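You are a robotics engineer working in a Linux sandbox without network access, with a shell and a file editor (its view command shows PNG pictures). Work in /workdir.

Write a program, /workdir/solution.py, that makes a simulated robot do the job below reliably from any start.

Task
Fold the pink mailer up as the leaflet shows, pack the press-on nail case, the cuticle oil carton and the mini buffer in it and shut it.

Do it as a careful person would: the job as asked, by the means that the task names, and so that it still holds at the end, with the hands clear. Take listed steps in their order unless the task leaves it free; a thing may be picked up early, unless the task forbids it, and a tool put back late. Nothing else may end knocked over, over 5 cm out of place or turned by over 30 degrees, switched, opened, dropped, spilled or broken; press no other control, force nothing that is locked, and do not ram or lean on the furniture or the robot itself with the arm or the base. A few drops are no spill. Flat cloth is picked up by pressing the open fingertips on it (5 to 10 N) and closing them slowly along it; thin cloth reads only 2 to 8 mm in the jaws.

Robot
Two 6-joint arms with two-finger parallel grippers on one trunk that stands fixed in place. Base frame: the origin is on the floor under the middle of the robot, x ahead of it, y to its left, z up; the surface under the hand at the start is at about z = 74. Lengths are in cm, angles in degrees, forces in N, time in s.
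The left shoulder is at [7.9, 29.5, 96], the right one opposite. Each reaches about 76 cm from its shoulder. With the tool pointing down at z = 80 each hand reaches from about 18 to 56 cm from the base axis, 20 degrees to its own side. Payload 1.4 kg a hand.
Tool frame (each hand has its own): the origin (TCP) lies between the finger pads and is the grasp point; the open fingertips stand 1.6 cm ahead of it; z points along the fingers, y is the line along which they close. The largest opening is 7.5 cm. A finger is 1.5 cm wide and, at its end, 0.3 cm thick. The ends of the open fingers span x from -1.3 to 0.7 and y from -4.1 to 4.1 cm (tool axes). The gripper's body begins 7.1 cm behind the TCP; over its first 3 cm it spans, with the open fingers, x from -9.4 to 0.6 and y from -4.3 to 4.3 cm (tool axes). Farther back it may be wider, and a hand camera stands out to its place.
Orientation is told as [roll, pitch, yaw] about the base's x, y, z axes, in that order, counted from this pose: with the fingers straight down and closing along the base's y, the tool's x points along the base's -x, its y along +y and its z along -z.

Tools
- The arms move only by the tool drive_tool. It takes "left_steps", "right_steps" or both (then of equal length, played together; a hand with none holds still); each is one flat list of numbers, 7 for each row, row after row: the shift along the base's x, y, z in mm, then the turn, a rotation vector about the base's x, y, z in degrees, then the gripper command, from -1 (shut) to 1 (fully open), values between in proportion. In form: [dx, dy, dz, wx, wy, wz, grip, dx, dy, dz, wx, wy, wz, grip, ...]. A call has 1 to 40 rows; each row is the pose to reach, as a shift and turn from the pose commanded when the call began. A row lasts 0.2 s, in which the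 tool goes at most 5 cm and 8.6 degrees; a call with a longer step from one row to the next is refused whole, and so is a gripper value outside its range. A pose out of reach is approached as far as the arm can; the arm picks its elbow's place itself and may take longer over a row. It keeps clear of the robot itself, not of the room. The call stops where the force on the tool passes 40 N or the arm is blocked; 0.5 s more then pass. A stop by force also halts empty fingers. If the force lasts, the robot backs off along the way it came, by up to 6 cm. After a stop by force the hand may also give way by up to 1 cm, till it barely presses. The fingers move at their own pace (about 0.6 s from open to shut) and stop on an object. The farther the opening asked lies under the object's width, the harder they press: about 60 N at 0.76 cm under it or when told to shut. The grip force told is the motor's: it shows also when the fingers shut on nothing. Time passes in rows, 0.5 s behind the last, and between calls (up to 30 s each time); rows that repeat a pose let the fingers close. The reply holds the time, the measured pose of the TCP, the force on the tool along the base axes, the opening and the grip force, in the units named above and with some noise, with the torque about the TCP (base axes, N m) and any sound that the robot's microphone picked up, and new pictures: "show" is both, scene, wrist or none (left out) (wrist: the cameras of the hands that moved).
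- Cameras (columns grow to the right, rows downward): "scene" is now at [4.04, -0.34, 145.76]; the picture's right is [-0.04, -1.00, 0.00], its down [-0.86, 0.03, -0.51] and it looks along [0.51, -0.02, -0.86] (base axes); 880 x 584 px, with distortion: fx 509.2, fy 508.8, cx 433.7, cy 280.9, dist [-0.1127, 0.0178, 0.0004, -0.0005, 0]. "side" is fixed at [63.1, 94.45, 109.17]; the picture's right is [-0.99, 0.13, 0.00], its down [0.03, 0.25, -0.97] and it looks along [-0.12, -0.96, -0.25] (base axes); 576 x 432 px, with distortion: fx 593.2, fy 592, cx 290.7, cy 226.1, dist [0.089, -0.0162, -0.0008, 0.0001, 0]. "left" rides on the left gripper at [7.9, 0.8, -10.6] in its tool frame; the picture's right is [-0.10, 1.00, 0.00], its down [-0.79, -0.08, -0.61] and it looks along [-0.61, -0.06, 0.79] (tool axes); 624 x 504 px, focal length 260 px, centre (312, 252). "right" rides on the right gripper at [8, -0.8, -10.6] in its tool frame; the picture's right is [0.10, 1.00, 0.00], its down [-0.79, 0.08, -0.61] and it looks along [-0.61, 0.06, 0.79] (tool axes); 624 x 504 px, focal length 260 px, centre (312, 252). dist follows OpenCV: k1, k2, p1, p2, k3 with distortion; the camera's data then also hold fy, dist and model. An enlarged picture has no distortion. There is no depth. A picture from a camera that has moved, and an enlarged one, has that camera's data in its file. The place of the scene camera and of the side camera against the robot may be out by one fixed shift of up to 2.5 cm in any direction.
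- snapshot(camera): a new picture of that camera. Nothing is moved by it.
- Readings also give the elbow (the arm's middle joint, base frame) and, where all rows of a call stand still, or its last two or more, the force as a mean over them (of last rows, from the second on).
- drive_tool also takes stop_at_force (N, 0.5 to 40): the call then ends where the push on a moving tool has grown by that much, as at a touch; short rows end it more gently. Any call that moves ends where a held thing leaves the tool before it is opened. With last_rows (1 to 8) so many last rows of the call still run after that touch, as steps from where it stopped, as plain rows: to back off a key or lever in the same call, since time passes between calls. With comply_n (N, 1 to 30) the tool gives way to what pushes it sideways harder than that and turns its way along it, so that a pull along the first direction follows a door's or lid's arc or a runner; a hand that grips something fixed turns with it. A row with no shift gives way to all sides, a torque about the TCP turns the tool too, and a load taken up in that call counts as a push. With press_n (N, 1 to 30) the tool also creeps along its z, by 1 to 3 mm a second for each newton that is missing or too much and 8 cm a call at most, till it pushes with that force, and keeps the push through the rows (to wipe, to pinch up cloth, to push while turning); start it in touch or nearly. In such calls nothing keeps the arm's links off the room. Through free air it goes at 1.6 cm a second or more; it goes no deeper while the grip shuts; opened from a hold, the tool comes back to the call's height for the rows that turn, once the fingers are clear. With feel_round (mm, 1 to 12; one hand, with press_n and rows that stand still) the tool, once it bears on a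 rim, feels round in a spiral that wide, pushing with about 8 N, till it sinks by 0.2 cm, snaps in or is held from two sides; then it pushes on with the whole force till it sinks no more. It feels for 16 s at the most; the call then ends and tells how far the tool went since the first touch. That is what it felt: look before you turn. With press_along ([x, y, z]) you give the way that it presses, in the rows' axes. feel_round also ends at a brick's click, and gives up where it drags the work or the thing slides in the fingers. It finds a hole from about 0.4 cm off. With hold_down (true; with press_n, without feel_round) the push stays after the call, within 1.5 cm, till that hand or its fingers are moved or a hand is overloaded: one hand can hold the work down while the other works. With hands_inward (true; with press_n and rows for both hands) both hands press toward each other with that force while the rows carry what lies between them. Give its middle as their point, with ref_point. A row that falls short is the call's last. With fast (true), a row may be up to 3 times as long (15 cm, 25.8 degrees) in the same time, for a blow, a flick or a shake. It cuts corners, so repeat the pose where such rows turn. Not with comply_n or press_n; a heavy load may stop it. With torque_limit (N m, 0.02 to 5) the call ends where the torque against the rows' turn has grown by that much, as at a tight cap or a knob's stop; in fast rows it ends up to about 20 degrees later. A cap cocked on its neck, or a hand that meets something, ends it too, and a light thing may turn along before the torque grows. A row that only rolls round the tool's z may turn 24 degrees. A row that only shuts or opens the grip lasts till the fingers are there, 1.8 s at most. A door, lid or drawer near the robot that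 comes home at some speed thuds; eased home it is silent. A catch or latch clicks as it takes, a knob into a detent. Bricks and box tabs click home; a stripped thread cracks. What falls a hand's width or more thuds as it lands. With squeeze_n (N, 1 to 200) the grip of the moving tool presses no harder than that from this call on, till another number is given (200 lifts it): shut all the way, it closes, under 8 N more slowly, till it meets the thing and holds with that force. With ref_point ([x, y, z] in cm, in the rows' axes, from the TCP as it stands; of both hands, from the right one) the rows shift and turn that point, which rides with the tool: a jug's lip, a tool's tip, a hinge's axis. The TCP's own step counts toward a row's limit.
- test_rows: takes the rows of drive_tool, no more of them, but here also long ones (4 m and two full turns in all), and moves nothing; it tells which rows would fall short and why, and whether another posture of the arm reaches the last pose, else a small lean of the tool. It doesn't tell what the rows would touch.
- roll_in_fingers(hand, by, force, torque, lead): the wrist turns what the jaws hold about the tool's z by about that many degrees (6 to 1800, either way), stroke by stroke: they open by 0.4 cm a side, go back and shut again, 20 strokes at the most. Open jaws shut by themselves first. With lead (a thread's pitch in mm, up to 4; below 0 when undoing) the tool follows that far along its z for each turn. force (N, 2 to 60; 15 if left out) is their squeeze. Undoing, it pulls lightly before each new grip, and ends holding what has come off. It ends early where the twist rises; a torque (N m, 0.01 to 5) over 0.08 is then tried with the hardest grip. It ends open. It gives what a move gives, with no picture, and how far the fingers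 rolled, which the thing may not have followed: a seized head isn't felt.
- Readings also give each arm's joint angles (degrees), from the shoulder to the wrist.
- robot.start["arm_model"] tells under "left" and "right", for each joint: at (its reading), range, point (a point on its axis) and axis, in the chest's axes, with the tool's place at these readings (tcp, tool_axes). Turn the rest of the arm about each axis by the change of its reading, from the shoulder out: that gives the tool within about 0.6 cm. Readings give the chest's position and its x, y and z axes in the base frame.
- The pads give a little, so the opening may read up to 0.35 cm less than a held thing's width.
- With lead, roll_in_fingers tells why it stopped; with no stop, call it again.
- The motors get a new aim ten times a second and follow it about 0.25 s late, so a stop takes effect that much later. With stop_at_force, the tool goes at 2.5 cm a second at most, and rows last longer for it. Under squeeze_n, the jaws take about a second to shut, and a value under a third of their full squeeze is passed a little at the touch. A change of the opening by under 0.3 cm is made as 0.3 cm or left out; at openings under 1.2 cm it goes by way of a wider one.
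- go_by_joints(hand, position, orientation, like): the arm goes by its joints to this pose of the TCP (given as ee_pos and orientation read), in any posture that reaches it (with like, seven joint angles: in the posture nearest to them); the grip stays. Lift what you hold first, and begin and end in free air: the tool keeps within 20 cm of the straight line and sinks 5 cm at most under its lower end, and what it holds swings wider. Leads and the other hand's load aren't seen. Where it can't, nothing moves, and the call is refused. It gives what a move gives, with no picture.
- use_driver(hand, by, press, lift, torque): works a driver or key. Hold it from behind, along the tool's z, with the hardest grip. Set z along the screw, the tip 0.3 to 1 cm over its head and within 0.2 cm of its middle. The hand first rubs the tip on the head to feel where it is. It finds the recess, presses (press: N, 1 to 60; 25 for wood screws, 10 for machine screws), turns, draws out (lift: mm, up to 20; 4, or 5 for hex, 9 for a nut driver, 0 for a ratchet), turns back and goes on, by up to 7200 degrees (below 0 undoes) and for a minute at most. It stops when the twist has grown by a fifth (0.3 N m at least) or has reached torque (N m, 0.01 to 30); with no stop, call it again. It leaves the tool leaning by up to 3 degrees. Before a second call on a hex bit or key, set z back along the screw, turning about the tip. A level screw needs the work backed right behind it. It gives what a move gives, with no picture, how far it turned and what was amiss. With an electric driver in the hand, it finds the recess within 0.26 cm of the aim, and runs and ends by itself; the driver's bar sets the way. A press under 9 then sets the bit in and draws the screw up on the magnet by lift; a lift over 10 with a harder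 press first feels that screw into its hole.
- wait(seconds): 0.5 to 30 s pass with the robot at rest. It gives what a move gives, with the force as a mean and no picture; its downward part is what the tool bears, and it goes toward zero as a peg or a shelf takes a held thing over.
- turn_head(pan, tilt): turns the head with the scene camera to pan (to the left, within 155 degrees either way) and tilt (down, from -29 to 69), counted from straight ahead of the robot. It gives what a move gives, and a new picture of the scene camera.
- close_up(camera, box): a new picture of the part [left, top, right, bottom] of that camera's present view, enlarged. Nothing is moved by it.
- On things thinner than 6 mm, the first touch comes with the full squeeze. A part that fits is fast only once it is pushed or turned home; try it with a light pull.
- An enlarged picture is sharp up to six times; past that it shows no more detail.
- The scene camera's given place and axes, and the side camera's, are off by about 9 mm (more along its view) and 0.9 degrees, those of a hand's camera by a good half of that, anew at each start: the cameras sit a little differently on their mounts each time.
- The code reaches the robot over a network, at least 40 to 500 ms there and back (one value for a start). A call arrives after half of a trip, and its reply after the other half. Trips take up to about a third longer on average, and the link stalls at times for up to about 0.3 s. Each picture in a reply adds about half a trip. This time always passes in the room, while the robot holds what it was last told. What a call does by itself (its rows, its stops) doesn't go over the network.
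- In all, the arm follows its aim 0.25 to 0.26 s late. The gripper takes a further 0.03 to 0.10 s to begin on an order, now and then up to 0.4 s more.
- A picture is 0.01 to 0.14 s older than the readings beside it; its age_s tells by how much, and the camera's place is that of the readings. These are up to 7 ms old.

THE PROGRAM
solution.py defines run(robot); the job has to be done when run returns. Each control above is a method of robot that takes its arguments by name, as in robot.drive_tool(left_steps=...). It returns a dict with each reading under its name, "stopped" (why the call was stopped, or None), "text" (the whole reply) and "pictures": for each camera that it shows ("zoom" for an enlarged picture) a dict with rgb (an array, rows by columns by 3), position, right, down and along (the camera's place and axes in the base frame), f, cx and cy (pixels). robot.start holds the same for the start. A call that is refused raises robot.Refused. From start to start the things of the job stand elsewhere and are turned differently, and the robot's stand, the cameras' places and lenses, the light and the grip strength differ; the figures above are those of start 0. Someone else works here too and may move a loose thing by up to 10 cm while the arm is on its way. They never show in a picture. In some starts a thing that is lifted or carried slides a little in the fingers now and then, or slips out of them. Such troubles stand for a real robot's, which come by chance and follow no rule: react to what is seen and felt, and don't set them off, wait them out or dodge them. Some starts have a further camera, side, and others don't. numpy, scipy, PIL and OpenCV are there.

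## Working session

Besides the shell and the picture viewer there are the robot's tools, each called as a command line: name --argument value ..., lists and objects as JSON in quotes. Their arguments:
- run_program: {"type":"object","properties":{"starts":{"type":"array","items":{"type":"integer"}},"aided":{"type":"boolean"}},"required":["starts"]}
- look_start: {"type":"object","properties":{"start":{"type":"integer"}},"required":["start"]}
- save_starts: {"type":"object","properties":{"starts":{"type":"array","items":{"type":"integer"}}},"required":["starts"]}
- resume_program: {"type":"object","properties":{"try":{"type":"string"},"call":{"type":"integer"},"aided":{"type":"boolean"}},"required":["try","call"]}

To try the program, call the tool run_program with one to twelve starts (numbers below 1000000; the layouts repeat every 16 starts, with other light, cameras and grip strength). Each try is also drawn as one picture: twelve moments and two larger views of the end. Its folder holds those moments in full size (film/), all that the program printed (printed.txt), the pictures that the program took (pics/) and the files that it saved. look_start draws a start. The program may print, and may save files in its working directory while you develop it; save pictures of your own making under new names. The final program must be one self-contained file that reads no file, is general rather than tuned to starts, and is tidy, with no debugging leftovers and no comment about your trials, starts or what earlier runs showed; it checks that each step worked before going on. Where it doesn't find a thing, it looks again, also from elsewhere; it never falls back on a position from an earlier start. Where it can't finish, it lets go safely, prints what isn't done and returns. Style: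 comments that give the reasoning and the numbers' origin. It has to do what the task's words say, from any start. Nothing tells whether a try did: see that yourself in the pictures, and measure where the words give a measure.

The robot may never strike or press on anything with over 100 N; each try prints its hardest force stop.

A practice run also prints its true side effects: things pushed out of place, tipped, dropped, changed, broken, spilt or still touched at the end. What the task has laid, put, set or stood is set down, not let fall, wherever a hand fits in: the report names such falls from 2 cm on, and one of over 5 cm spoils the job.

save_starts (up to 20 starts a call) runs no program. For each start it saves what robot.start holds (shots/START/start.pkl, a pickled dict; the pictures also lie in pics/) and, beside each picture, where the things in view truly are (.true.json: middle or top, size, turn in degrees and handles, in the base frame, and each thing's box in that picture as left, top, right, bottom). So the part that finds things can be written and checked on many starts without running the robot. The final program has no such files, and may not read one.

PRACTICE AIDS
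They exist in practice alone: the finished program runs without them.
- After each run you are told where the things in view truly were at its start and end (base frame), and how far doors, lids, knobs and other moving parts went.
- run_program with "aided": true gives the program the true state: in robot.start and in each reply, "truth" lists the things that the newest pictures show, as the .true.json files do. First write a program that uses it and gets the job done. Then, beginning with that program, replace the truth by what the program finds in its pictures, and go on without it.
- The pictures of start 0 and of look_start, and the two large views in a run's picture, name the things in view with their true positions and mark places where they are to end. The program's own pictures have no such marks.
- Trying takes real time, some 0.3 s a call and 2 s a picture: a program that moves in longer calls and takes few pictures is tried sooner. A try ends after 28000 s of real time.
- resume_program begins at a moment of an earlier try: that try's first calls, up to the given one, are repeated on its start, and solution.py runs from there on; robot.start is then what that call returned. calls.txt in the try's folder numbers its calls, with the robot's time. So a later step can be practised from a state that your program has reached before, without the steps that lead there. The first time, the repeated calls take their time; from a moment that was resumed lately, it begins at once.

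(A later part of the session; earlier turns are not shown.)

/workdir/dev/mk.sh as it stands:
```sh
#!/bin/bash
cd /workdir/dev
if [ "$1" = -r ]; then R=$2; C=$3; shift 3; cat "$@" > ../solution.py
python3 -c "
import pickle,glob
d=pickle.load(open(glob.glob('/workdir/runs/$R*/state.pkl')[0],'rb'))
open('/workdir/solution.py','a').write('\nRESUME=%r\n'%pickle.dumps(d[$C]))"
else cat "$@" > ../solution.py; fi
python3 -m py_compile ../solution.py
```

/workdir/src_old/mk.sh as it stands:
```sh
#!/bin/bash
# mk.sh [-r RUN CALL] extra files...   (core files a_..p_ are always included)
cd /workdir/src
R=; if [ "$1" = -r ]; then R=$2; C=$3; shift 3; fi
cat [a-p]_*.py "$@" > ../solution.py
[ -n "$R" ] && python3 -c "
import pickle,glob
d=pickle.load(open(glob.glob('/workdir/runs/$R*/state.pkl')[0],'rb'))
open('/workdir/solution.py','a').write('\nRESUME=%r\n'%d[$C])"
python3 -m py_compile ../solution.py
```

```bash
cd /workdir; cat src/i_bench.py src/j_fold.py
```

```text
# ---------------------------------------------------------------- keeping track

GAZES = ((-3, 60), (-25, 62), (22, 58), (-3, 45))  # pan and tilt; the first shows all that the hands can reach


class Eyes:
    """The head's camera tells where things are. A hand's camera tells where that hand is among them."""

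    def __init__(self, robot):
        self.rig, self.space = Rig(robot), Space()
        self.hands = self.rig.hands
        self.mailer = self.wood = self.gaze = self.head = None
        self.head_turn, self.head_shift = np.eye(3), np.zeros(3)
        self.woods = {name: wood_colour(View(robot.start['pictures'][name])) for name in HANDS}

    def balls(self, name, pad=0.0):
        hand = self.hands[name]
        X, r, _ = body(name, *hand.pose, hand.opening)
        return X, r + pad

    def head_view(self, around=None, gaze=None):
        """The whole scene in a direction, or a close-up around some points."""
        if around is None:
            picture = self.rig.picture('scene') if gaze == self.gaze else self.rig.call('turn_head', pan=gaze[0], tilt=gaze[1])['pictures']['scene']
        else:
            px, size = project(self.head, around), self.head['rgb'].shape[1::-1]
            box = *np.clip(px.min(0) - 30, 0, np.subtract(size, 60)), *np.clip(px.max(0) + 30, 60, size)
            picture = self.rig.call('close_up', camera='scene', box=[int(a) for a in box])['pictures']['zoom']
        view = View(picture, None, [ball for name in HANDS for ball in zip(*self.balls(name, 1.0))])
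        view.turn, view.shift = self.head_turn, self.head_shift
        plate = [(CHEST[1][0] + 0.3, y, CHEST[1][2]) for y in range(-45, 46, 5)] + [(0, y, CHEST[1][2]) for y in (45, -45)]
        cv2.fillPoly(view.blind, [np.int32(project(view.camera, vec(plate)))], 1)
        if around is None:
            self.gaze, self.head = gaze, view.camera
        return view

    def hand_view(self, name):
        hand, picture = self.hands[name], self.rig.picture(name)
        p, R = hand.raw
        if hand.opening > 6 and len(hand.mounts) < 7:
            hand.mounts += [d for d in [mount_error(picture, p, R, hand.opening)] if d is not None]
        place = picture['position'] + R @ np.median(hand.mounts or [np.zeros(3)], 0)
        picture = {**picture, 'position': hand.pose[0] + hand.turn @ (place - p),
                   **{k: hand.turn @ picture[k] for k in ('right', 'down', 'along')}}
        own = list(zip(*self.balls(name, 0.45)))[:len(BALLS) - 4]
        own += [(hand.pose[0] + hand.pose[1] @ point + UP, 1.8) for point in self.space.loads.get(name, ())]
        view = View(picture, hand.pose[0], own + list(zip(*self.balls(OTHER[name], 1.3))))
        # Many pictures show little but the mailer, so a camera keeps the most wooden colour that it has seen.
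        self.woods[name] = min(self.woods[name], wood_colour(view), key=lambda wood: 2 * wood[0] - wood[1])
        return view

    def search(self, thing, view=None):
        """Find a thing near its last place or anywhere, turning the head if need be. Gives it and the view."""
        for gaze in GAZES:
            view = view or self.head_view(gaze=gaze)
            self.wood = self.wood or wood_colour(view)
            for radius, turn in ((13, 36), (42, 180)):
                found, score = find(view, self.wood, thing, radius, turn)
                if score > (0.3 if thing.name == CASE else 0.45) + 0.2 * (turn < 180):
                    return found, view
            view = None
        raise Failed(f'the {thing.name} is not to be seen')

    def take_stock(self, **creases):
        """Find mailer, tray and table afresh. The head's camera is put where, on average, it agrees with the hands."""
        fixes = np.vstack([hand.fixes for hand in self.hands.values()])
        offset = fixes.sum(0) / max(len(fixes), 1) * (1, 1, 0, 0, 0, 0)
        self.head_shift = self.head_shift - offset[:3]
        for hand in self.hands.values():
            hand.fixes, hand.shift = hand.fixes - offset, hand.shift - offset[:3]
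        mailer, view = self.search(self.mailer or Mailer((45, -5), 0))
        if self.mailer is None:
            # The flat blank's size and shape tell the camera's height and tilt.
            mailer = fit(view, mailer, turn=0.6, shift=1.5, place=9, yaw=9)[0]
            self.head_turn, self.head_shift = view.turn, view.shift
        else:
            close = self.head_view(mailer.rims())
            mailer = refine([close], fit(close, mailer, place=1, yaw=3, **doubts(mailer, 5, **creases))[0], **creases)
            mailer = fit(close, mailer, place=0.3, yaw=1, reach=1, **doubts(mailer, 3))[0]
        self.mailer, tray = mailer.settled(), self.search(self.space.things.get(TRAY) or Thing(TRAY, vec(55, 5, TABLE), 0), view)[0]
        self.space.things[TRAY], self.space.table = tray, self.space.table or Table(view, self.wood, mailer, tray)
        self.space.table.map.middle -= offset[:3]

    def register(self, name, view, **creases):
        """Fit a hand's view to the mailer. If that takes more than a hand is ever off, the mailer has been moved."""
        def guesses():
            yield np.eye(3), ZERO, 1
            seen = find(view, self.woods[name], self.mailer, 6, 12)[0]
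            turn = rot(UP, self.mailer.yaw - seen.yaw)
            yield turn, self.mailer.centre - view.pivot - turn @ (seen.centre - view.pivot), 1
            for shift in (ZERO, *1.5 * arm_plane(np.arange(0, 360, 90))[0]):
                yield np.eye(3), shift, 1.4
        fits, hand = [], self.hands[name]
        for view.turn, view.shift, doubt in guesses():
            mailer, found = fit(view, self.mailer, turn=2.5 * doubt, shift=0.7 * doubt, reach=2.5 * doubt, **doubts(self.mailer, 2.5, **creases))
            fits.append((agreement(view, mailer), found, mailer, view.turn, view.shift))
            view.turn, view.shift = np.eye(3), ZERO
            if found > (0.8 if len(hand.fixes) else 0.9):
                break
        _, found, mailer, view.turn, view.shift = max(fits, key=lambda result: result[0])
        if found < 0.5 or norm(hand.shift + view.shift) > (3.5 if len(hand.fixes) > 4 else 5.5):
            raise Failed(f'the {name} hand does not see the mailer where it was')
        return mailer

    def look(self, name, **creases):
        """Put a hand's pose right by what its camera shows of the mailer, and the creases that it is to work on."""
        view = self.hand_view(name)
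        self.mailer = self.register(name, view, **creases).settled()
        self.hands[name].put_right(view.shift, view.turn)

    def measure(self, name, **creases):
        """See with two cameras what has become of the creases that a hand has worked on."""
        head, view = self.head_view(self.mailer.rims()), self.hand_view(name)
        mailer, found = fit(head, self.mailer, place=0.7, yaw=2.5, **creases)
        if found > 0.6:
            self.mailer = self.mailer.moved(mailer.centre, mailer.yaw)
        mailer = refine([head, view], self.register(name, view, **creases), **creases)
        self.mailer = fit(view, mailer, turn=1, shift=0.3, reach=1, **doubts(mailer, 2.5))[0].settled()
        self.hands[name].put_right(view.shift, view.turn)


class Bench(Eyes):
    """Both hands at the mailer: getting about, holding it, and sliding it to where they can work on it."""

    held = None

    def travel(self, name, p, R, jaws=None):
        """Go to a pose through free air. With no jaws given, the grip stays as it is."""
        hand = self.hands[name]
        if norm(p - hand.aim[0]) > 15 or norm(rotvec(R @ hand.aim[1].T)) > 45:
            hand.expect(R)
        self.space.skew[name], slim = hand.turn, None if jaws is None else min(jaws, hand.jaws)
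        for _ in range(2):
            poses, room = self.space.route(name, hand.aim, (p, R), hand.opening if slim is None else slim, self.mailer, self.balls(OTHER[name]))
            if room > -0.3:
                self.rig.move(name, [Step(*pose, slim) for pose in poses] + [Step(jaws=jaws)], stride=3.5)
                hand.check_aim()
                return
            if not self.held or self.held.hand == name:
                self.park(OTHER[name])
        raise Failed(f'the {name} hand found no free way')

    def park(self, name):
        hand = self.hands[name]
        if norm(hand.aim[0] - PARKED[name][0]) > 6:
            if self.mailer:
                poses, _ = self.space.route(name, hand.aim, PARKED[name], hand.jaws, self.mailer, self.balls(OTHER[name]))
            else:
                poses = zip(*fk(name, np.linspace(hand.joints, ik(name, *PARKED[name])[0], 12)))
            self.rig.move(name, [Step(*pose) for pose in poses] + [Step(jaws=WIDE)], stride=3.5, squeeze_n=200)
            hand.check_aim()

    def survey(self, **creases):
        self.let_go()
        for name in sorted(HANDS, key=lambda name: -self.hands[name].pose[0][2]):
            self.park(name)
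        self.take_stock(**creases)

    def approach(self, plan):
        """Bring a hand to the first step of a plan. Its jaws stay open until its camera's mount is known."""
        step = plan.steps(self.mailer)[0]
        self.travel(plan.hand, step.p, step.R, WIDE if len(self.hands[plan.hand].mounts) < 3 else step.jaws)

    def touch_down(self, name, over, pressing):
        """Meet a surface at 2 cm a second, for a faster touch is a blow, and then press."""
        self.rig.move(name, [over])
        self.rig.move(name, [pressing._replace(push=-6 * UP)], stride=0.4)
        self.rig.move(name, [pressing], stride=0.8)

    def feel(self, name, level, most):
        """A fingertip that presses on something tells its own height better than the camera does."""
        hand = self.hands[name]
        p, R = hand.pose
        error = level - (p + fingertip(R, hand.opening, -UP) - corner_drop(R))[2]
        hand.shift = hand.shift + np.clip(error, -most, most) * UP
        return error

    def grip(self, plan, name):
        """Close on a panel. Gives the rest of the plan's steps for the spot and the turn at which the jaws did close."""
        rig, hand, steps = self.rig, self.hands[plan.hand], plan.steps(self.mailer)
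        rig.move(hand.name, steps[:2], stride=1.5)
        rig.settle(hand.name, steps[1])
        rig.go(hand.name, jaws=0)
        (p, R), (Q, t) = hand.pose, steps[2].mailer.frame(name)
        if norm(p - steps[1].p) > 2:
            raise Failed('the jaws did not get over the card')
        return list(plan.way.steps(self.mailer, Q.T @ R, ((p + TIP * R[:, 2] - t) @ Q)[:2]))[2:]

    def hold(self, plan, look=True):
        self.approach(plan)
        if not plan.way.pinched:
            if look:
                self.look(plan.hand)
            steps = plan.steps(self.mailer)
            self.touch_down(plan.hand, *steps[1:3])
            self.rig.move(plan.hand, steps[3:], stride=1.5)
        else:
            self.look(plan.hand, **{plan.way.pinched: 4})
            steps = self.grip(plan, plan.way.pinched)
            self.rig.move(plan.hand, steps[1:], stride=1.0)
        self.held, self.mailer = plan, steps[-1].mailer

    def let_go(self):
        if self.held:
            name, pinched, self.held = self.held.hand, self.held.way.pinched, None
            p, R = self.hands[name].pose
            if pinched:
                self.rig.move(name, [Step(p, R), Step(jaws=3)], rest=3)
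                self.rig.go(name, p - 6 * R[:, 2])
            else:
                self.rig.move(name, [Step(p + 0.5 * UP, R), Step(p + 4 * UP)])

    def back_off(self):
        """Whatever the hands were about: ease the push, open the jaws, and draw the fingers out along their length."""
        holder, self.held, self.space.loads = self.held and self.held.hand, None, {}
        for name in sorted(HANDS, key=lambda name: name == holder):
            hand = self.hands[name]
            if self.mailer and hand.pose[0][2] < TABLE + 26:
                # Bent card springs back and takes the soft hand along, so the aim follows it twice.
                for step in (lambda p, R: Step(), Step, Step, lambda p, R: Step(jaws=max(hand.opening + 1, 3), push=hand.push),
                             lambda p, R: Step(p - 7 * R[:, 2]), lambda p, R: Step(p + 3 * UP)):
                    with suppress(Failed):
                        self.rig.move(name, [step(*hand.pose)], stride=1.2, rest=2)

    def plan(self, ways, holds):
        plan = choose(self.space, self.mailer, ways, holds, self.held)
        if not plan or plan.room < 0:
            raise Failed('the hands have no room')
        return plan

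    def prepare(self, ways, holds):
        """Choose how to do a piece of work, hold the mailer for it, and bring the working hand over its start."""
        plan = self.plan(ways, holds)
        old, new = self.held, plan.hold
        if not (old and new and (old.way, old.i, old.hand) == (new.way, new.i, new.hand)):
            self.let_go()
            self.park(plan.hand if new else OTHER[plan.hand])
            if new:
                self.hold(new)
        self.approach(plan)
        return plan

    def stand(self, home, works):
        """Slide the mailer to a place near home where the hands have room for these works, unless it is at one."""
        for slides in range(4):
            goal = best_stand(self.space, self.mailer, home, works, 0.5 + 0.5 * slides)[1]
            if goal is self.mailer:
                return
            plan = plan_slide(self.space, self.mailer, goal)
            self.let_go()
            self.park(OTHER[plan.hand])
            self.hold(plan)
            self.survey()


# ---------------------------------------------------------------- folding

class Folder(Bench):
    """Bending the creases. Each method ends by measuring what it has bent."""

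    def bent(self, state, *names):
        """Expect the creases to spring back from the angles that they have in a state."""
        rests = {name: np.sign(state.angle[name]) * springs_back_to(abs(state.angle[name])) for name in names}
        self.mailer = self.mailer.but(**{name: max(rest, self.mailer.angle[name], key=abs) for name, rest in rests.items()})

    def flip(self, name, holds, force):
        plan = self.prepare([flip_up(name, force)], holds)
        rig, hand, out = self.rig, plan.hand, self.mailer.crease(name)[1]
        self.look(hand)
        rig.move(hand, plan.steps(self.mailer)[1:2])
        self.look(hand)
        steps = plan.steps(self.mailer)
        rig.settle(hand, steps[1], tries=1)
        rig.go(OTHER[hand], push=-20 * UP + brace(steps))
        with suppress(OutOfReach):
            rig.move(hand, steps[2:], stride=0.35)
        rig.move(hand, [Step(steps[-1].p + 4 * out), Step(steps[0].p + out + 2 * UP)])
        rig.go(OTHER[hand], push=-20 * UP)
        self.bent(steps[-2].mailer, name)
        self.measure(hand, **{name: 10})

    def beside_edge(self, plan):
        """Stand a finger on the table, or at the height of a raised edge, just outside that edge."""
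        steps = plan.steps(self.mailer)
        self.rig.move(plan.hand, [steps[0], Step(steps[1].p + 0.8 * UP)])
        self.rig.move(plan.hand, steps[1:2], stride=0.35)
        if steps[1].push.any():
            self.feel(plan.hand, TABLE, 0.6)
            self.rig.move(plan.hand, [Step(steps[1].p + 0.1 * UP)])
        return steps

    def get_under(self, ways, holds):
        """One hand rocks the mailer back, the other puts a finger under a flat panel, and the first holds the base."""
        rig, plan = self.rig, self.plan(ways, holds)
        hand, other, start = plan.hand, plan.hold.hand, plan.steps(self.mailer)[2]
        rock = alone(self.space, self.mailer, rock_back(), other, body(hand, start.p, start.R, WIDE)[:2], plan.hold.steps(self.mailer)[0].R)
        self.let_go()
        self.park(hand)
        self.approach(rock)
        self.look(other, back=5, lid=8)
        self.approach(plan)
        self.look(hand)
        steps, rocking = self.beside_edge(plan), rock.steps(self.mailer)
        rig.move(other, rocking[:1])
        rig.move(other, rocking[1:], stride=0.5)
        rig.settle(other, rocking[-1])
        rig.move(hand, steps[2:3], stride=0.7)
        rig.settle(hand, steps[2])
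        rig.move(other, rocking[1::-1], stride=0.7)
        self.hold(plan.hold, look=False)
        return plan, steps

    def sweep(self, ways, name, holds):
        if self.mailer.angle[name] > 5:
            plan = self.prepare(ways, holds)
            self.look(plan.hand, **{name: 5})
            steps = self.beside_edge(plan)
        else:
            plan, steps = self.get_under(ways, holds)
        rig, hand = self.rig, plan.hand
        rig.go(OTHER[hand], push=-17 * UP + brace(steps))
        rig.move(hand, steps[2:3], stride=0.35, rest=2)
        reached = rig.follow(hand, steps[2:])
        self.bent(reached, name)
        # Back the way it came, until the panel has stopped following.
        back = [Step(step.p, step.R) for step in steps[-2:1:-1] if self.mailer.angle[name] - 30 < step.mailer.angle[name] <= reached.angle[name]]
        rig.move(hand, back)
        rig.go(hand, self.hands[hand].aim[0] + 3 * self.mailer.across(name)[0] + 2 * UP)
        rig.go(OTHER[hand], push=-17 * UP)
        self.measure(hand, **{name: 26})

    def back_wall(self):
        plan = self.prepare(Z_FOLDS, [BY_BACK])
        rig, hand = self.rig, plan.hand
        self.look(hand, wingR=6)
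        steps = self.grip(plan, 'wingR')
        rig.go(OTHER[hand], push=-21 * UP + brace(steps))
        reached = rig.follow(hand, steps, pace=1.6, most=6)
        self.bent(reached, 'back', 'lid')
        (Q, t), (held, at) = self.mailer.frame('wingR'), steps[-1].mailer.frame('wingR')
        p, R = t + Q @ held.T @ (steps[-1].p - at), Q @ held.T @ steps[-1].R
        back = [step._replace(push=ZERO) for step in steps[::-1] if self.mailer.angle['back'] < step.mailer.angle['back'] < reached.angle['back']]
        rig.move(hand, back + [Step(p, R)], stride=1.5)
        rig.go(hand, jaws=3.5)
        rig.go(hand, p - 6 * R[:, 2])
        rig.go(OTHER[hand], push=-17 * UP)

    def swing(self, name, bend):
        plan = self.prepare([swing_in(name, bend)], [AT_FRONT])
        rig, hand, wall = self.rig, plan.hand, PANELS[name][0]
        self.look(hand, **{name: 6, wall: 4})
        steps = plan.steps(self.mailer)
        rig.move(hand, steps[:2], stride=1.5)
        reached = rig.follow(hand, steps[1:], pace=1.8, most=2)
        self.bent(reached, name)
        back = [Step(step.p) for step in steps[-2:1:-1] if self.mailer.angle[name] - 30 < step.mailer.angle[name] <= reached.angle[name]]
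        rig.move(hand, back, stride=1.5)
        rig.go(hand, self.hands[hand].aim[0] + 5 * UP, stride=1.5)
        self.measure(hand, **{name: 24})

    def tilt_for(self, plan, side):
        """The holding hand tilts the mailer by 8 degrees, so that the other can put its finger under the side flap."""
        rig, step = self.rig, plan.steps(self.mailer)[2]
        (p, R), Q, pivot = self.hands[plan.hold.hand].aim, rot(-SIGN[side] * self.mailer.v, 8), self.mailer.at(-SIGN[side] * 9.82, 0)
        rig.go(plan.hold.hand, pivot + Q @ (p - pivot), Q @ R, push=-5 * UP, stride=1)
        rig.move(plan.hand, [step], stride=0.7)
        rig.settle(plan.hand, step)
        rig.go(plan.hold.hand, p, R, push=-10 * UP, stride=0.7)

    def side_wall(self, side, holds):
        plan = self.prepare([roll_over(side)], holds)
        rig, hand, creases = self.rig, plan.hand, [name + side for name in ('outer', 'top', 'inner')]
        self.look(hand)
        steps = plan.steps(self.mailer)
        rig.move(hand, steps[:2], stride=1.2)
        if self.mailer.angle[creases[0]] < 10:
            self.tilt_for(plan, side)
        half = max(len(steps) - 5, 2)
        if half > 2:
            self.bent(rig.follow(hand, steps[2:half + 1], pace=2), *creases)
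        self.bent(rig.follow(hand, steps[half:-1], pace=2, most=3), *creases)
        rig.move(hand, steps[-1:], stride=0.4)
        rig.settle(hand, steps[-1])
        rig.go(hand, jaws=0, rest=3)
        if self.hands[hand].opening > 2 * CARD:
            self.mailer = self.mailer.but(**dict.fromkeys(creases + ['front', 'back', 'fear' + side, 'bear' + side], 90))
        # Under the full squeeze the inner wall can't slide down into its slots.
        rig.go(hand, squeeze_n=10, rest=2)
        rig.go(hand, push=-14 * UP, stride=1)
        rig.move(hand, steps[-1:], squeeze_n=200, rest=2)
        rig.go(hand, steps[-1].p - 7 * steps[-1].R[:, 2])

    def press_tabs(self, side, force):
        plan = self.prepare([press_top(side, force)], [])
        self.look(plan.hand)
        steps = plan.steps(self.mailer)
        self.rig.move(plan.hand, steps[1:2])
        self.rig.settle(plan.hand, steps[1], within=0.12)
        self.touch_down(plan.hand, Step(), steps[2]._replace(p=self.hands[plan.hand].aim[0] - UP))
        self.rig.move(plan.hand, steps[1::-1])

    def bend_tuck(self):
        plan = self.prepare([BEND_TUCK], [AT_FRONT])
        rig, hand = self.rig, plan.hand
        self.look(hand, lid=8, tuck=8)
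        steps = self.grip(plan, 'tuck')
        self.mailer = self.mailer.but(tuck=max(55, self.mailer.angle['tuck']))
        for step in steps[1:]:
            rig.move(hand, [step], stride=1.2)
        rig.go(hand, jaws=4.5, rest=2)
        rig.go(hand, steps[-1].p - 6 * steps[-1].R[:, 2])
        self.measure(hand, lid=8, tuck=15)

    def hem(self, name):
        plan = self.prepare([hem(name)], [AT_FRONT])
        rig, hand = self.rig, plan.hand
        self.look(hand, **{'lid': 6, name: 6})
        steps = plan.steps(self.mailer)
        rig.move(hand, steps[:2])
        rig.settle(hand, steps[1])
        rig.follow(hand, steps[1:-3], pace=1.5, most=3)
        rig.go(hand, jaws=0, rest=3)
        self.bent(steps[-3].mailer, name)
        # The flap springs up between the fingers and would wedge in jaws that are not wide open.
        rig.move(hand, steps[-2:-1], stride=0.8, rest=2)
        rig.move(hand, steps[-1:])
        self.measure(hand, **{'lid': 8, name: 12})

    def shut(self):
        plan = self.prepare([tuck_in()], [])
        rig, hand = self.rig, self.hands[plan.hand]
        self.look(hand.name, lid=8, tuck=8)
        steps = plan.steps(self.mailer)
        rig.move(hand.name, steps[:2], stride=1)
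        rig.settle(hand.name, steps[1])
        rig.move(hand.name, steps[2:7], stride=0.8)
        rest, self.mailer = self.mailer, steps[6].mailer
        self.look(hand.name, lid=8, tuck=10)
        tuck, slope = self.mailer.angle['tuck'], np.degrees(np.arccos(abs(hand.pose[1][:, 1] @ self.mailer.across('lid')[0])))
        spot = (hand.opening - CARD) * sin(vec(slope, tuck - slope)) / sin(tuck)
        self.mailer = rest.but(lid=42)
        for step in list(plan.way.steps(self.mailer, plan.way.turn[plan.i], spot))[7:]:
            rig.move(hand.name, [step], stride=0.8)
        # The flap only catches behind the front wall under a firm push.
        for force in (15, 26):
            rig.go(hand.name, push=-force * UP, stride=0.8)
        p, R = hand.pose
        rig.move(hand.name, [Step(p, R), Step(p + 11 * UP)], stride=0.7)
```

```bash
cd /workdir; cat src/k_pack.py src/l_job.py src/z_debug.py src/mk.sh src/lg
```

```text
# ---------------------------------------------------------------- packing

GOODS = (CASE, CARTON, BUFFER)
# Place and turn in the mailer, or their mirror image. They leave room for the fingers, the tuck flap and the wings.
PLACES = {CASE: (-2.8, 1.9, 0), CARTON: (-2, -2.9, 0), BUFFER: (5.4, 1.3, 90)}
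SOFT_GRIP = 6


class Packer(Folder):
    """Moving the goods from the tray into the mailer."""

    tray_home = None

    def find_goods(self):
        """Survey the table, and find each of the goods closely."""
        self.survey()
        view = self.head_view(gaze=self.gaze)
        for name in GOODS:
            thing, view = self.search(Thing(name, self.space.things[TRAY].centre + TRAY_FLOOR * UP, 0), view)
            self.space.things[name] = find(self.head_view(thing.centre + 10 * vec(list(product((-1, 1), (-1, 1), (0,))))), self.wood, thing, 2)[0]

    def is_packed(self, name):
        if name not in self.space.things:
            return False
        u, v, _ = self.mailer.local(self.space.things[name].corners()).T
        return np.abs(u).max() < 9.2 and -5.3 < v.min() and v.max() < 6.6

    def look_at(self, name, thing, radius):
        """Put a hand's pose right by where its camera shows a thing."""
        hand, view = self.hands[name], self.hand_view(name)
        seen, score = find(view, self.woods[name], thing, radius, 12)
        if score > 0.2:
            turn = rot(UP, np.clip(thing.yaw - seen.yaw, -8, 8))
            hand.shift, hand.turn = hand.shift + thing.centre - view.pivot - turn @ (seen.centre - view.pivot), turn @ hand.turn
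        return score > 0.2

    def drag_tray(self, goal):
        """Fingertips pull the tray by its floor, as nearly from ahead of its middle as they can, so that it keeps its turn."""
        tray = self.space.things[TRAY]
        spots, heading = vec(list(product((-5, -2.5, 0, 2.5, 5), np.arange(-8, 8.1, 4 / 3)))), (unit(goal - tray.centre) @ tray.R)[:2]
        spots = spots[np.argsort(np.abs(spots @ (-heading[1], heading[0])) - 0.3 * spots @ heading)[:22]]
        plan = self.prepare([press_on(spots, 10, [tray.moved(p, tray.yaw) for p in np.linspace(tray.centre, goal, 3)], tray)], [])
        if not self.look_at(plan.hand, tray, 3):
            raise Failed('the tray is not where it was')
        steps = plan.steps(self.mailer)
        self.touch_down(plan.hand, *steps[1:3])
        self.rig.move(plan.hand, steps[3:], stride=1.2)
        self.held = plan
        self.find_goods()

    def can_pick(self, thing):
        plan = choose(self.space, self.mailer, [pick_and_put(thing)], [])
        return plan and plan.room > 0.8

    def fetch_tray(self, name):
        """Draw the tray no farther than brings one of the goods well within reach."""
        things, table = self.space.things, self.space.table
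        tray, thing = things[TRAY], things[name]
        self.tray_home = tray.centre if self.tray_home is None else self.tray_home

        def cost(shift):
            X = np.concatenate([tray.underside() + k * shift for k in (0.5, 1)])
            room = min(table.map.read(table.free, X).min(), table.map.read(table.inside, X).min() + 1, *[self.mailer.gap(panel, X + UP).min() - 5 for panel in PANELS])
            reach = min(norm((thing.centre + shift - foot)[:2]) for foot in FOOT.values())
            return norm(shift) + 4 * max(reach - 49, 0) + 20 * max(1 - room, 0)
        shift = min(vec(list(product(range(-30, 11, 2), range(-20, 21, 2), (0,)))), key=cost)
        if norm(shift) < 2:
            raise Failed(f'no hand gets at the {name}')
        self.drag_tray(tray.centre + shift)

    def goals_for(self, name):
        u, v, yaw = PLACES[name]
        sides = [np.sign(self.mailer.local(self.space.things[CASE].centre)[0] * PLACES[CASE][0])] if name != CASE else (1, -1)
        return [(side * u, v, yaw + half) for side in sides for half in (0, 180)]

    def pick(self, plan, thing):
        rig, hand, steps = self.rig, self.hands[plan.hand], plan.steps(self.mailer)
        if not self.look_at(hand.name, thing, 3):
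            raise Failed(f'the {thing.name} is not where it was')
        rig.move(hand.name, steps[1:2], stride=1.5)
        self.look_at(hand.name, thing, 1.2)
        rig.move(hand.name, steps[1:2])
        rig.settle(hand.name, steps[1])
        rig.move(hand.name, [steps[2]._replace(push=-4 * UP)], stride=0.4)
        if self.feel(hand.name, thing.centre[2], 1.0) < -1.3:
            raise Failed(f'a finger came down on the {thing.name}')
        rig.go(hand.name, steps[3].p)
        rig.go(hand.name, jaws=0, squeeze_n=SOFT_GRIP, rest=4)
        if np.abs(hand.opening - thing.size[1:]).min() > 0.7:
            raise Failed(f'the jaws missed the {thing.name}')
        p, R = hand.pose
        self.space.things.pop(thing.name, None)
        self.space.loads[hand.name] = (thing.underside() - p) @ R
        rig.go(hand.name, p + 2.8 * UP, stride=0.8)

    def put(self, plan, thing):
        rig, hand, steps = self.rig, self.hands[plan.hand], plan.steps(self.mailer)
        # It stays low until it is beside the mailer, so that it would not fall far.
        beside = self.mailer.at(19 * np.sign(self.mailer.local(hand.pose[0])[0]), -1, steps[5].p[2] - TABLE)
        if self.space.room(hand.name, beside[None], steps[4].R[None], hand.opening, self.mailer)[0] > 1:
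            self.travel(hand.name, beside, steps[4].R)
        self.travel(hand.name, steps[4].p, steps[4].R)
        self.look(hand.name)
        rig.go(hand.name, steps[4].p, steps[4].R)
        rig.go(hand.name, steps[5].p, stride=0.8)
        rig.settle(hand.name, steps[5], within=0.15)
        rig.go(hand.name, hand.aim[0] - 3 * UP, push=-2.5 * UP, stride=0.4)
        p, R = hand.pose
        if p[2] > steps[6].p[2] + 2.3:
            raise Failed(f'the {thing.name} caught on a wall')
        rig.go(hand.name, jaws=hand.opening + 1.0, push=-1.5 * UP, rest=2)
        self.space.loads = {}
        rig.go(hand.name, p + 8 * UP, stride=1)

    def pack(self, name):
        if name not in self.space.things:
            self.find_goods()
        if self.is_packed(name):
            return
        if not self.can_pick(self.space.things[name]) and self.space.things[TRAY].gap(self.space.things[name].centre) < 0:
            self.fetch_tray(name)
        thing = self.space.things[name]
        way = pick_and_put(thing, self.goals_for(name))
        self.stand(FOR_PACKING, [({}, [way], [])])
        plan = self.prepare([way], [])
        self.pick(plan, thing)
        self.put(plan, thing)
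        self.find_goods()


# ---------------------------------------------------------------- the job

# The arms are short and their wrists turn little, so each stage has its own best place and turn for the base (x, y, yaw).
FOR_WING = {'R': (36, -12, -135), 'L': (32, -11, -88)}
FOR_WALLS, FOR_SIDES, FOR_PACKING, FOR_LID = (38, -12, -135), (38, -14, -90), (37, -9, -90), (37, -7, -158)
UPRIGHT_WING = 78
EARS = ('fearR', 'fearL', 'bearR', 'bearL')
SIDE_HOLDS = {'L': [AT_EAR['R']], 'R': [AT_SIDE['L']]}


def wall_creases(side):
    return [name + side for name in ('outer', 'top', 'inner')]


def wing_sweeps(name, rest):
    """A finger that fits under a low wing may lack the reach to fold it right over. Then it first raises it for a better one."""
    return [sweep_over(name, 168, 10.6, rest)] + [sweep_over(name, 85, 10.6, rest, 1.3)] * (rest < 20)


def wing_works(mailer, side):
    name, holds = 'wing' + side, [ON_LID[side]]
    rest = mailer.angle[name]
    return ([({}, [flip_up(name, 12)], holds)] * (rest < 7)
            + [({name: angle}, wing_sweeps(name, angle), holds) for angle in {max(rest, 14), max(rest, 40)}])


def side_works(side):
    ears = dict.fromkeys(EARS, 85)
    return [(ears, [roll_over(side)], SIDE_HOLDS[side]), ({**ears, **dict.fromkeys(wall_creases(side), 90)}, [press_top(side, 14)], [])]


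FRONT_WORKS = [({'back': 78, 'lid': -55}, ways, holds) for ways, holds in (([sweep_over('front', 150, 19, 0)], [BY_FRONT]), ([rock_back()], []))]


class Job(Packer):
    """The steps of the leaflet. The wings are bent first, because they are the only handles that the flat blank has."""

    def __init__(self, robot):
        super().__init__(robot)
        self.clicks, self.presses = dict.fromkeys(SIGN, 0), dict.fromkeys(SIGN, 0)
        self.flips = dict.fromkeys(SIGN, 0)

    def raise_wing(self):
        """The blank is hard to turn before it has a handle, so the wing that has more room as it lies comes first."""
        def task(side):
            return (*FOR_WING[side][:2], FOR_WING[side][2] if handles(self.mailer) else self.mailer.yaw), wing_works(self.mailer, side)

        def merit(side):
            return best_stand(self.space, self.mailer, *task(side))[0] + 0.1 * (side == 'L') + self.mailer.angle['wing' + side]
        sides = [side for side in SIGN if self.mailer.angle['wing' + side] <= UPRIGHT_WING]
        side = sides[0] if len(sides) == 1 else max(sides, key=merit)
        name = 'wing' + side
        self.stand(*task(side))
        for _ in range(2):
            if self.mailer.angle[name] < 7:
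                self.flips[side] += 1
                self.flip(name, [ON_LID[side]], (9, 11, 13, 15)[self.flips[side] % 4])
        if self.mailer.angle[name] >= 7:
            self.sweep(wing_sweeps(name, self.mailer.angle[name]), name, [ON_LID[side]])

    def raise_back(self):
        self.stand(FOR_WALLS, [({}, Z_FOLDS, [BY_BACK])] + FRONT_WORKS)
        self.back_wall()
        self.survey(back=15, lid=15)

    def raise_front(self):
        self.stand(FOR_WALLS, FRONT_WORKS)
        self.sweep([sweep_over('front', 150, 19, self.mailer.angle['front'])], 'front', [BY_FRONT])

    def turn_ear(self, name):
        self.stand(FOR_SIDES, [({}, [swing_in(ear, 150)], [AT_FRONT]) for ear in EARS[EARS.index(name):]] + side_works('L')[:name == EARS[0]])
        self.swing(name, 150)

    def wall_stands(self, side):
        outer, top, inner = (self.mailer.angle[name] for name in wall_creases(side))
        return outer > 78 and top + inner > 160

    def close_side(self, side):
        clicks = self.rig.clicks
        if not self.wall_stands(side):
            self.stand(FOR_SIDES, side_works(side))
            self.side_wall(side, SIDE_HOLDS[side])
        else:
            self.press_tabs(side, 14 + 5 * self.presses[side])
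            self.presses[side] += 1
        self.clicks[side] += self.rig.clicks - clicks
        self.survey(**{'outer' + side: 14, 'inner' + side: 14})

    def fold_tuck(self):
        self.stand(FOR_LID, [({}, [BEND_TUCK], [AT_FRONT])] * (self.mailer.angle['tuck'] < 45) + [({'tuck': 55}, [hem('tuck')], [AT_FRONT])])
        if self.mailer.angle['tuck'] < 45:
            self.bend_tuck()
        if self.mailer.angle['tuck'] >= 45:
            self.hem('tuck')

    def close_lid(self):
        if self.mailer.angle['tuck'] < 76:
            self.fold_tuck()
        self.stand(FOR_LID, [({}, [tuck_in()], [])])
        self.shut()
        self.mailer = self.mailer.but(lid=90, tuck=90)
        self.survey(lid=20, tuck=10)

    def steps(self):
        """Each step: its name, whether it is done, the work, and the creases that are in doubt when the work breaks off."""
        def bent(name, least):
            return lambda: self.mailer.angle[name] > least
        yield 'find the mailer', lambda: self.mailer is not None, self.survey, {}
        for some in (any, all):
            yield ('bend the wings', lambda some=some: some(self.mailer.angle['wing' + side] > UPRIGHT_WING for side in SIGN),
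                   self.raise_wing, {'wingR': 26, 'wingL': 26})
        yield 'raise the back wall', bent('back', 62), self.raise_back, {'back': 20, 'lid': 20, 'wingR': 10}
        yield 'raise the front wall', bent('front', 68), self.raise_front, {'front': 26}
        for ear in EARS:
            yield 'turn the ears in', bent(ear, 68), partial(self.turn_ear, ear), {ear: 24}
        for side in 'LR':
            yield ('roll the side walls in', lambda side=side: self.wall_stands(side) and (self.clicks[side] > 1 or self.presses[side] > 1),
                   partial(self.close_side, side), {'outer' + side: 14, 'inner' + side: 14})
        for name in GOODS:
            yield 'pack the ' + name, partial(self.is_packed, name), partial(self.pack, name), {}
        yield ('put the tray back', lambda: self.tray_home is None or norm(self.space.things[TRAY].centre - self.tray_home) < 2.5,
               lambda: self.drag_tray(self.tray_home), {})
        yield 'fold the tuck flap', bent('tuck', 80), self.fold_tuck, {'lid': 12, 'tuck': 25}
        yield 'shut the lid', bent('lid', 83), self.close_lid, {'lid': 25, 'tuck': 20}

    def recover(self, creases):
        for _ in range(3):
            try:
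                self.back_off()
                self.survey(**creases)
                return
            except Failed as trouble:
                print(f'While getting clear: {trouble}.')

    def ensure(self, text, done, work, creases):
        """Work until a step is done; after any trouble, get clear and look at everything again."""
        for _ in range(7):
            if done():
                return True
            try:
                work()
            except Failed as trouble:
                print(f'Trying to {text}: {trouble}.')
                self.recover(creases)
        return done()

    def do(self):
        steps = list(self.steps())
        for k, step in enumerate(steps):
            if not self.ensure(*step):
                self.recover({})
                print('Not done: ' + ', '.join(dict.fromkeys(text for text, *_ in steps[k:])) + '.')
                return
        print('The mailer is folded, packed and shut.')


def run(robot):
    Job(robot).do()
import pickle, time, zlib, base64, traceback, builtins
np.set_printoptions(precision=1, suppress=True, linewidth=200)
RESUME=None; STOP_AT=None; MAX_TRIES=7; WATCH=None
SHORT={'fw':'front','bw':'back','lfe':'fearL','rfe':'fearR','lbe':'bearL','rbe':'bearR','low':'outerL','row':'outerR','lwt':'topL','rwt':'topR','liw':'innerL','riw':'innerR','l':'lid','llw':'wingL','rlw':'wingR','tf':'tuck'}
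LOG=open('log.txt','w',buffering=1)
def print(*a): builtins.print(' '.join(' '.join(map(str,a)).split()).replace('[ ','[').replace('. ',' ').replace('.]',']').replace(' ]',']'),file=LOG)
class Spy:
    def __init__(s,robot):
        s._r=robot; s.n=0; s.T={}; s.start=robot.start; s.Refused=robot.Refused; s.take(robot.start); s.t=0
    def take(s,r):
        for t in r.get('truth',[]): s.T[t['name']]=t
        s.t=r.get('t',0) or s.__dict__.get('t',0)
    def __getattr__(s,k):
        f=getattr(s._r,k)
        def call(**kw):
            s.n+=1; r=f(**kw); s.take(r)
            ex=' / '.join(l for l in r['text'].split('\n') if not l.startswith(('t:','left_','right_','chest','head pan','left joints allow','right joints allow','picture','truth','stops so far')) and l.strip())
            if ex and k=='drive_tool': print(' >>',s.n,ex[:150])
            return r
        return call
def holds_table():
    return {**{k:v for k,v in globals().items() if isinstance(v,Way)},**{k+n:w for k,v in globals().items() if isinstance(v,dict) and k.isupper() for n,w in v.items() if isinstance(w,Way)}}
def enc(o):
    if isinstance(o,Way): return ('#way',[k for k,v in holds_table().items() if v is o][0])
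    if type(o).__name__ in ('Hand','Space','Table','Map','Thing','Mailer','Plan'): return ('#obj',type(o).__name__,enc(o.__dict__))
    if isinstance(o,dict): return {k:enc(v) for k,v in o.items()}
    if isinstance(o,np.ndarray) and o.size>9999: return ('#zero',o.shape) if o.ndim==3 else o.round(1).clip(-30,30)
    return o
def dec(o):
    if isinstance(o,dict): return {k:dec(v) for k,v in o.items()}
    if isinstance(o,tuple) and o and isinstance(o[0],str):
        if o[0]=='#way': return holds_table()[o[1]]
        if o[0]=='#zero': return np.zeros(o[1],np.uint8)
        if o[0]=='#obj': c=globals()[o[1]]; x=c.__new__(c); x.__dict__.update(dec(o[2])); return x
    return o
class Quit(Exception): pass
class J(Job):
    def __init__(s,robot):
        st=pickle.loads(zlib.decompress(base64.b64decode(RESUME))) if RESUME else None
        if st: robot.start.update({h+k:v for h in HANDS for k,v in (('_ee_pos',(30,0,90)),('_orientation',(0,0,0)),('_opening',0),('_ft_force',(0,0,0))) if h+k not in robot.start})
        if st: robot.start['pictures']={h:dict(rgb=np.full((99,99,3),128,np.uint8),position=vec(50,0,130),along=-UP,right=vec(0,-1,0),down=vec(-1,0,0),f=50,cx=50,cy=50) for h in HANDS}
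        s.spy=Spy(robot); super().__init__(s.spy); s.marks={}; s.old={}; s.t0=time.time(); s.k=0; s.k0=0
        if st:
            s.spy.n=st['n']; s.spy.T={**st['T'],**s.spy.T}; s.k0=st['k']; d=dec(st['job'])
            for h in HANDS: s.hands[h].__dict__.update(d['hands'][h].__dict__)
            s.space.__dict__.update(d['space'].__dict__); s.__dict__.update({k:v for k,v in d.items() if k not in ('hands','space')})
            if s.mailer: s.old=dict(s.mailer.angle)
        f0=s.rig.follow
        def follow(name,steps,**kw):
            n=s.spy.n; M=f0(name,steps,**kw); k=[k for k in PANELS if abs(steps[0].mailer.angle[k]-steps[-1].mailer.angle[k])>1]
            if s.spy.T: s.rig.picture(name)
            print(f' {n}-{s.spy.n} follow',*[f'{c} {M.angle[c]:.0f}/{s.true().angle[c]:.0f}' for c in k],s.hands[name].force@M.R,s.changes()); return M
        s.rig.follow=follow; m0=s.rig.move; TR=open('trace.txt','w',buffering=1)
        def move(name,steps,*a,**kw):
            try: m0(name,steps,*a,**kw)
            finally:
                h,M=s.hands[name],s.mailer; ex=''
                if WATCH and WATCH(s,name): s.rig.picture(name); ex=s.changes()
                if M: builtins.print(' '.join(f"{s.spy.n} {name[0]} tip{M.local(h.pose[0]+TIP*h.pose[1][:,2])} lag{(h.aim[0]-h.pose[0])@M.R} {(rotvec(h.aim[1]@h.pose[1].T)@M.R).round()} push{(h.push@M.R).round()} F{(h.force@M.R).round()} o{h.opening} {ex}".split()).replace('[ ','[').replace('. ',' ').replace('.]',']').replace(' ]',']'),file=TR)
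        s.rig.move=move
    def true(s):
        T=s.spy.T
        if not T: return s.mailer
        m=T['pink mailer']
        return Mailer(m['centre'],m['yaw'],**{SHORT[''.join(w[0] for w in n.split()[2:])]:t['now'] for n,t in T.items() if 'now' in t and n.startswith('pink mailer')})
    def changes(s):
        M=s.true(); now={**M.angle,'x':M.centre[0]*3,'y':M.centre[1]*3,'yaw':M.yaw}; d={k:v for k,v in now.items() if abs(v-s.old.get(k,0))>2}; s.old.update(d); t=s.spy.T and s.spy.T['pink mailer']['tilt']
        return '{'+' '.join([f'{k}={v/3:.1f}' if k in 'xy' else f'{k}={v:.0f}' for k,v in d.items()]+[f'TILT {t}']*bool(t))+'}' if d or t else ''
    def errors(s,creases=()):
        T,M=s.true(),s.mailer; e=M.centre-T.centre
        return ' '.join([f'{k}~{M.angle[k]:.0f}/{T.angle[k]:.0f}' for k in PANELS if k in creases or abs(M.angle[k]-T.angle[k])>6]+[f'd{e[:2]}{wrap(M.yaw-T.yaw):.0f}',s.changes()])
    def draw(s,view,M,tag=''):
        im=view.rgb[...,::-1].copy(); im[view.blind>0]=im[view.blind>0]*.7
        i,X,px,N,rim,*_=view.edges(M)
        for p,r in zip(px,rim): cv2.circle(im,tuple(np.int32(p*16)),20,(0,140,0) if r else (200,0,0),-1,cv2.LINE_AA,4)
        for t in s.space.things.values():
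            if (unit(t.corners()-view.camera['position'])@view.camera['along']).min()>.3:
                for p in project(view.camera,t.corners()): cv2.circle(im,tuple(np.int32(p*16)),30,(0,0,255),-1,cv2.LINE_AA,4)
        cv2.imwrite(f'fit{s.spy.n:04d}{tag}.jpg',im)
    def keep(s,view,tag):
        pickle.dump(dict(cam={k:v for k,v in view.given.items() if k!='rgb'},jpg=cv2.imencode('.jpg',view.rgb[...,::-1],[1,97])[1],blind=np.packbits(view.blind>0),pivot=view.pivot,turn=view.turn,shift=view.shift,
            M=enc(s.mailer),T=s.spy.T,wood=s.wood),open(f'view{s.spy.n:04d}{tag}.pkl','wb')); s.views[tag[0]=='h']=view; return view
    views={}
    def hand_view(s,name): return s.keep(super().hand_view(name),name[0])
    def head_view(s,*a,**k): return s.keep(super().head_view(*a,**k),'h')
    def seen(s,f,name,creases):
        h=s.hands[name]; a=h.shift
        try: getattr(super(),f)(name,**creases)
        finally:
            s.draw(s.views[0],s.mailer)
            if f=='measure': s.draw(s.views[1],s.mailer,'h')
            print(f' {s.spy.n} {f} {name[0]} by{norm(h.shift-a):.1f} {h.shift}{rotvec(h.turn).round()}',s.errors(creases))
    def look(s,name,**creases): s.seen('look',name,creases)
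    def measure(s,name,**creases): s.seen('measure',name,creases)
    def take_stock(s,**creases):
        super().take_stock(**creases); s.draw(s.views[1],s.mailer,'h'); print(f' {s.spy.n} stock',s.errors(creases))
    def find_goods(s):
        super().find_goods(); s.draw(s.views[1],s.mailer,'h'); T=s.spy.T
        print(f' {s.spy.n} goods',*[f"{n.split()[-1]}{s.mailer.local(t.centre)}{wrap(t.yaw-s.mailer.yaw,180):.0f}"+(f" e{t.centre+t.size*UP/2-T[n]['centre']}{wrap(t.yaw-T[n]['yaw'],180):.0f}" if n in T else '') for n,t in s.space.things.items()])
    def look_at(s,name,thing,radius):
        h=s.hands[name]; a=h.shift; r=super().look_at(name,thing,radius); print(f' {s.spy.n} look_at {r} by{norm(h.shift-a):.1f} {h.shift}{rotvec(h.turn).round()}'); return r
    def feel(s,name,level,most):
        e=super().feel(name,level,most); print(f' {s.spy.n} feel {e:.2f}'); return e
    def grip(s,plan,name):
        r=super().grip(plan,name); print(f' {s.spy.n} grip {name} {s.hands[plan.hand].opening}'); return r
    def plan(s,ways,holds):
        plan=super().plan(ways,holds); M=s.mailer
        def say(pl):
            R=M.R.T@pl.steps(M)[-1].R; return f'{pl.hand[0]} {pl.way.spot[pl.i]} z{R[:,2]} x{R[:,0]}'
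        print(f'{s.spy.n} PLAN {plan.way.steps.__qualname__.split(".")[0]} {plan.room:.1f}',say(plan),'| '+say(plan.hold) if plan.hold else ''); return plan
    def ensure(s,text,done,work,creases):
        s.k+=1; tries=[0]
        if s.k<s.k0: return True
        if STOP_AT and STOP_AT in text: s.mark(text); raise Quit
        def marked():
            s.mark(text); tries[0]+=1
            if tries[0]>MAX_TRIES: raise Quit
            work()
        return super().ensure(text,done,marked,creases)
    def mark(s,tag):
        job={k:v for k,v in s.__dict__.items() if k not in ('spy','rig','marks','old','t0','k','k0')}
        s.marks[s.spy.n]=base64.b64encode(zlib.compress(pickle.dumps(dict(n=s.spy.n,T=s.spy.T,k=s.k,job=enc(job)))))
        pickle.dump(s.marks,open('state.pkl','wb')); print(f'== {s.spy.n} {tag} ({time.time()-s.t0:.0f}s, t={s.spy.t:.0f})'); s.last=tag
def run(robot):
    j=J(robot)
    try: j.do()
    except Quit: pass
    except Exception: print('CRASH',traceback.format_exc()[-700:])
    builtins.print(open('log.txt').read().splitlines()[-1][-300:])
#!/bin/bash
# mk.sh            final program;   mk.sh [-r RUN CALL] -d 'python settings' [extra files]   debug build
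cd /workdir/src
R=; if [ "$1" = -r ]; then R=$2; C=$3; shift 3; fi
cat [a-p]_*.py > ../solution.py
if [ "$1" = -d ]; then cat z_debug.py >> ../solution.py; echo "$2" >> ../solution.py; shift 2; [ -n "$1" ] && cat "$@" >> ../solution.py; fi
[ -n "$R" ] && python3 -c "
import pickle,glob
d=pickle.load(open(glob.glob('/workdir/runs/$R/state.pkl')[0],'rb'))
open('/workdir/solution.py','a').write('\nRESUME=%r\n'%d[$C])"
python3 -m py_compile ../solution.py
#!/bin/bash
# lg RUN [from [to]] : log without routine looks
awk -v a=${2:-0} -v b=${3:-99999} '{n=($1=="=="||$1==">>")?$2:$1; if(n+0>0)m=n+0} m>=a&&m<=b' /workdir/runs/$1/log.txt | grep -vE "^[0-9]+ (feel|look . by[01]\.. [^~{]*$)" | sed -E 's/ hand out of reach.*row [0-9]+://; s/ by([0-9.]+) \[[^]]*\]\[[^]]*\]/ \1/; s/ d\[[^]]*\]-?[0-2]( |$)/ /; s/(PLAN [a-z_]+ [-0-9.]+ .) .*(\| .).*/\1\2/; s/\(([0-9]+)s, t=[0-9]+\)/\1s/' | cut -c1-${W:-150}
```

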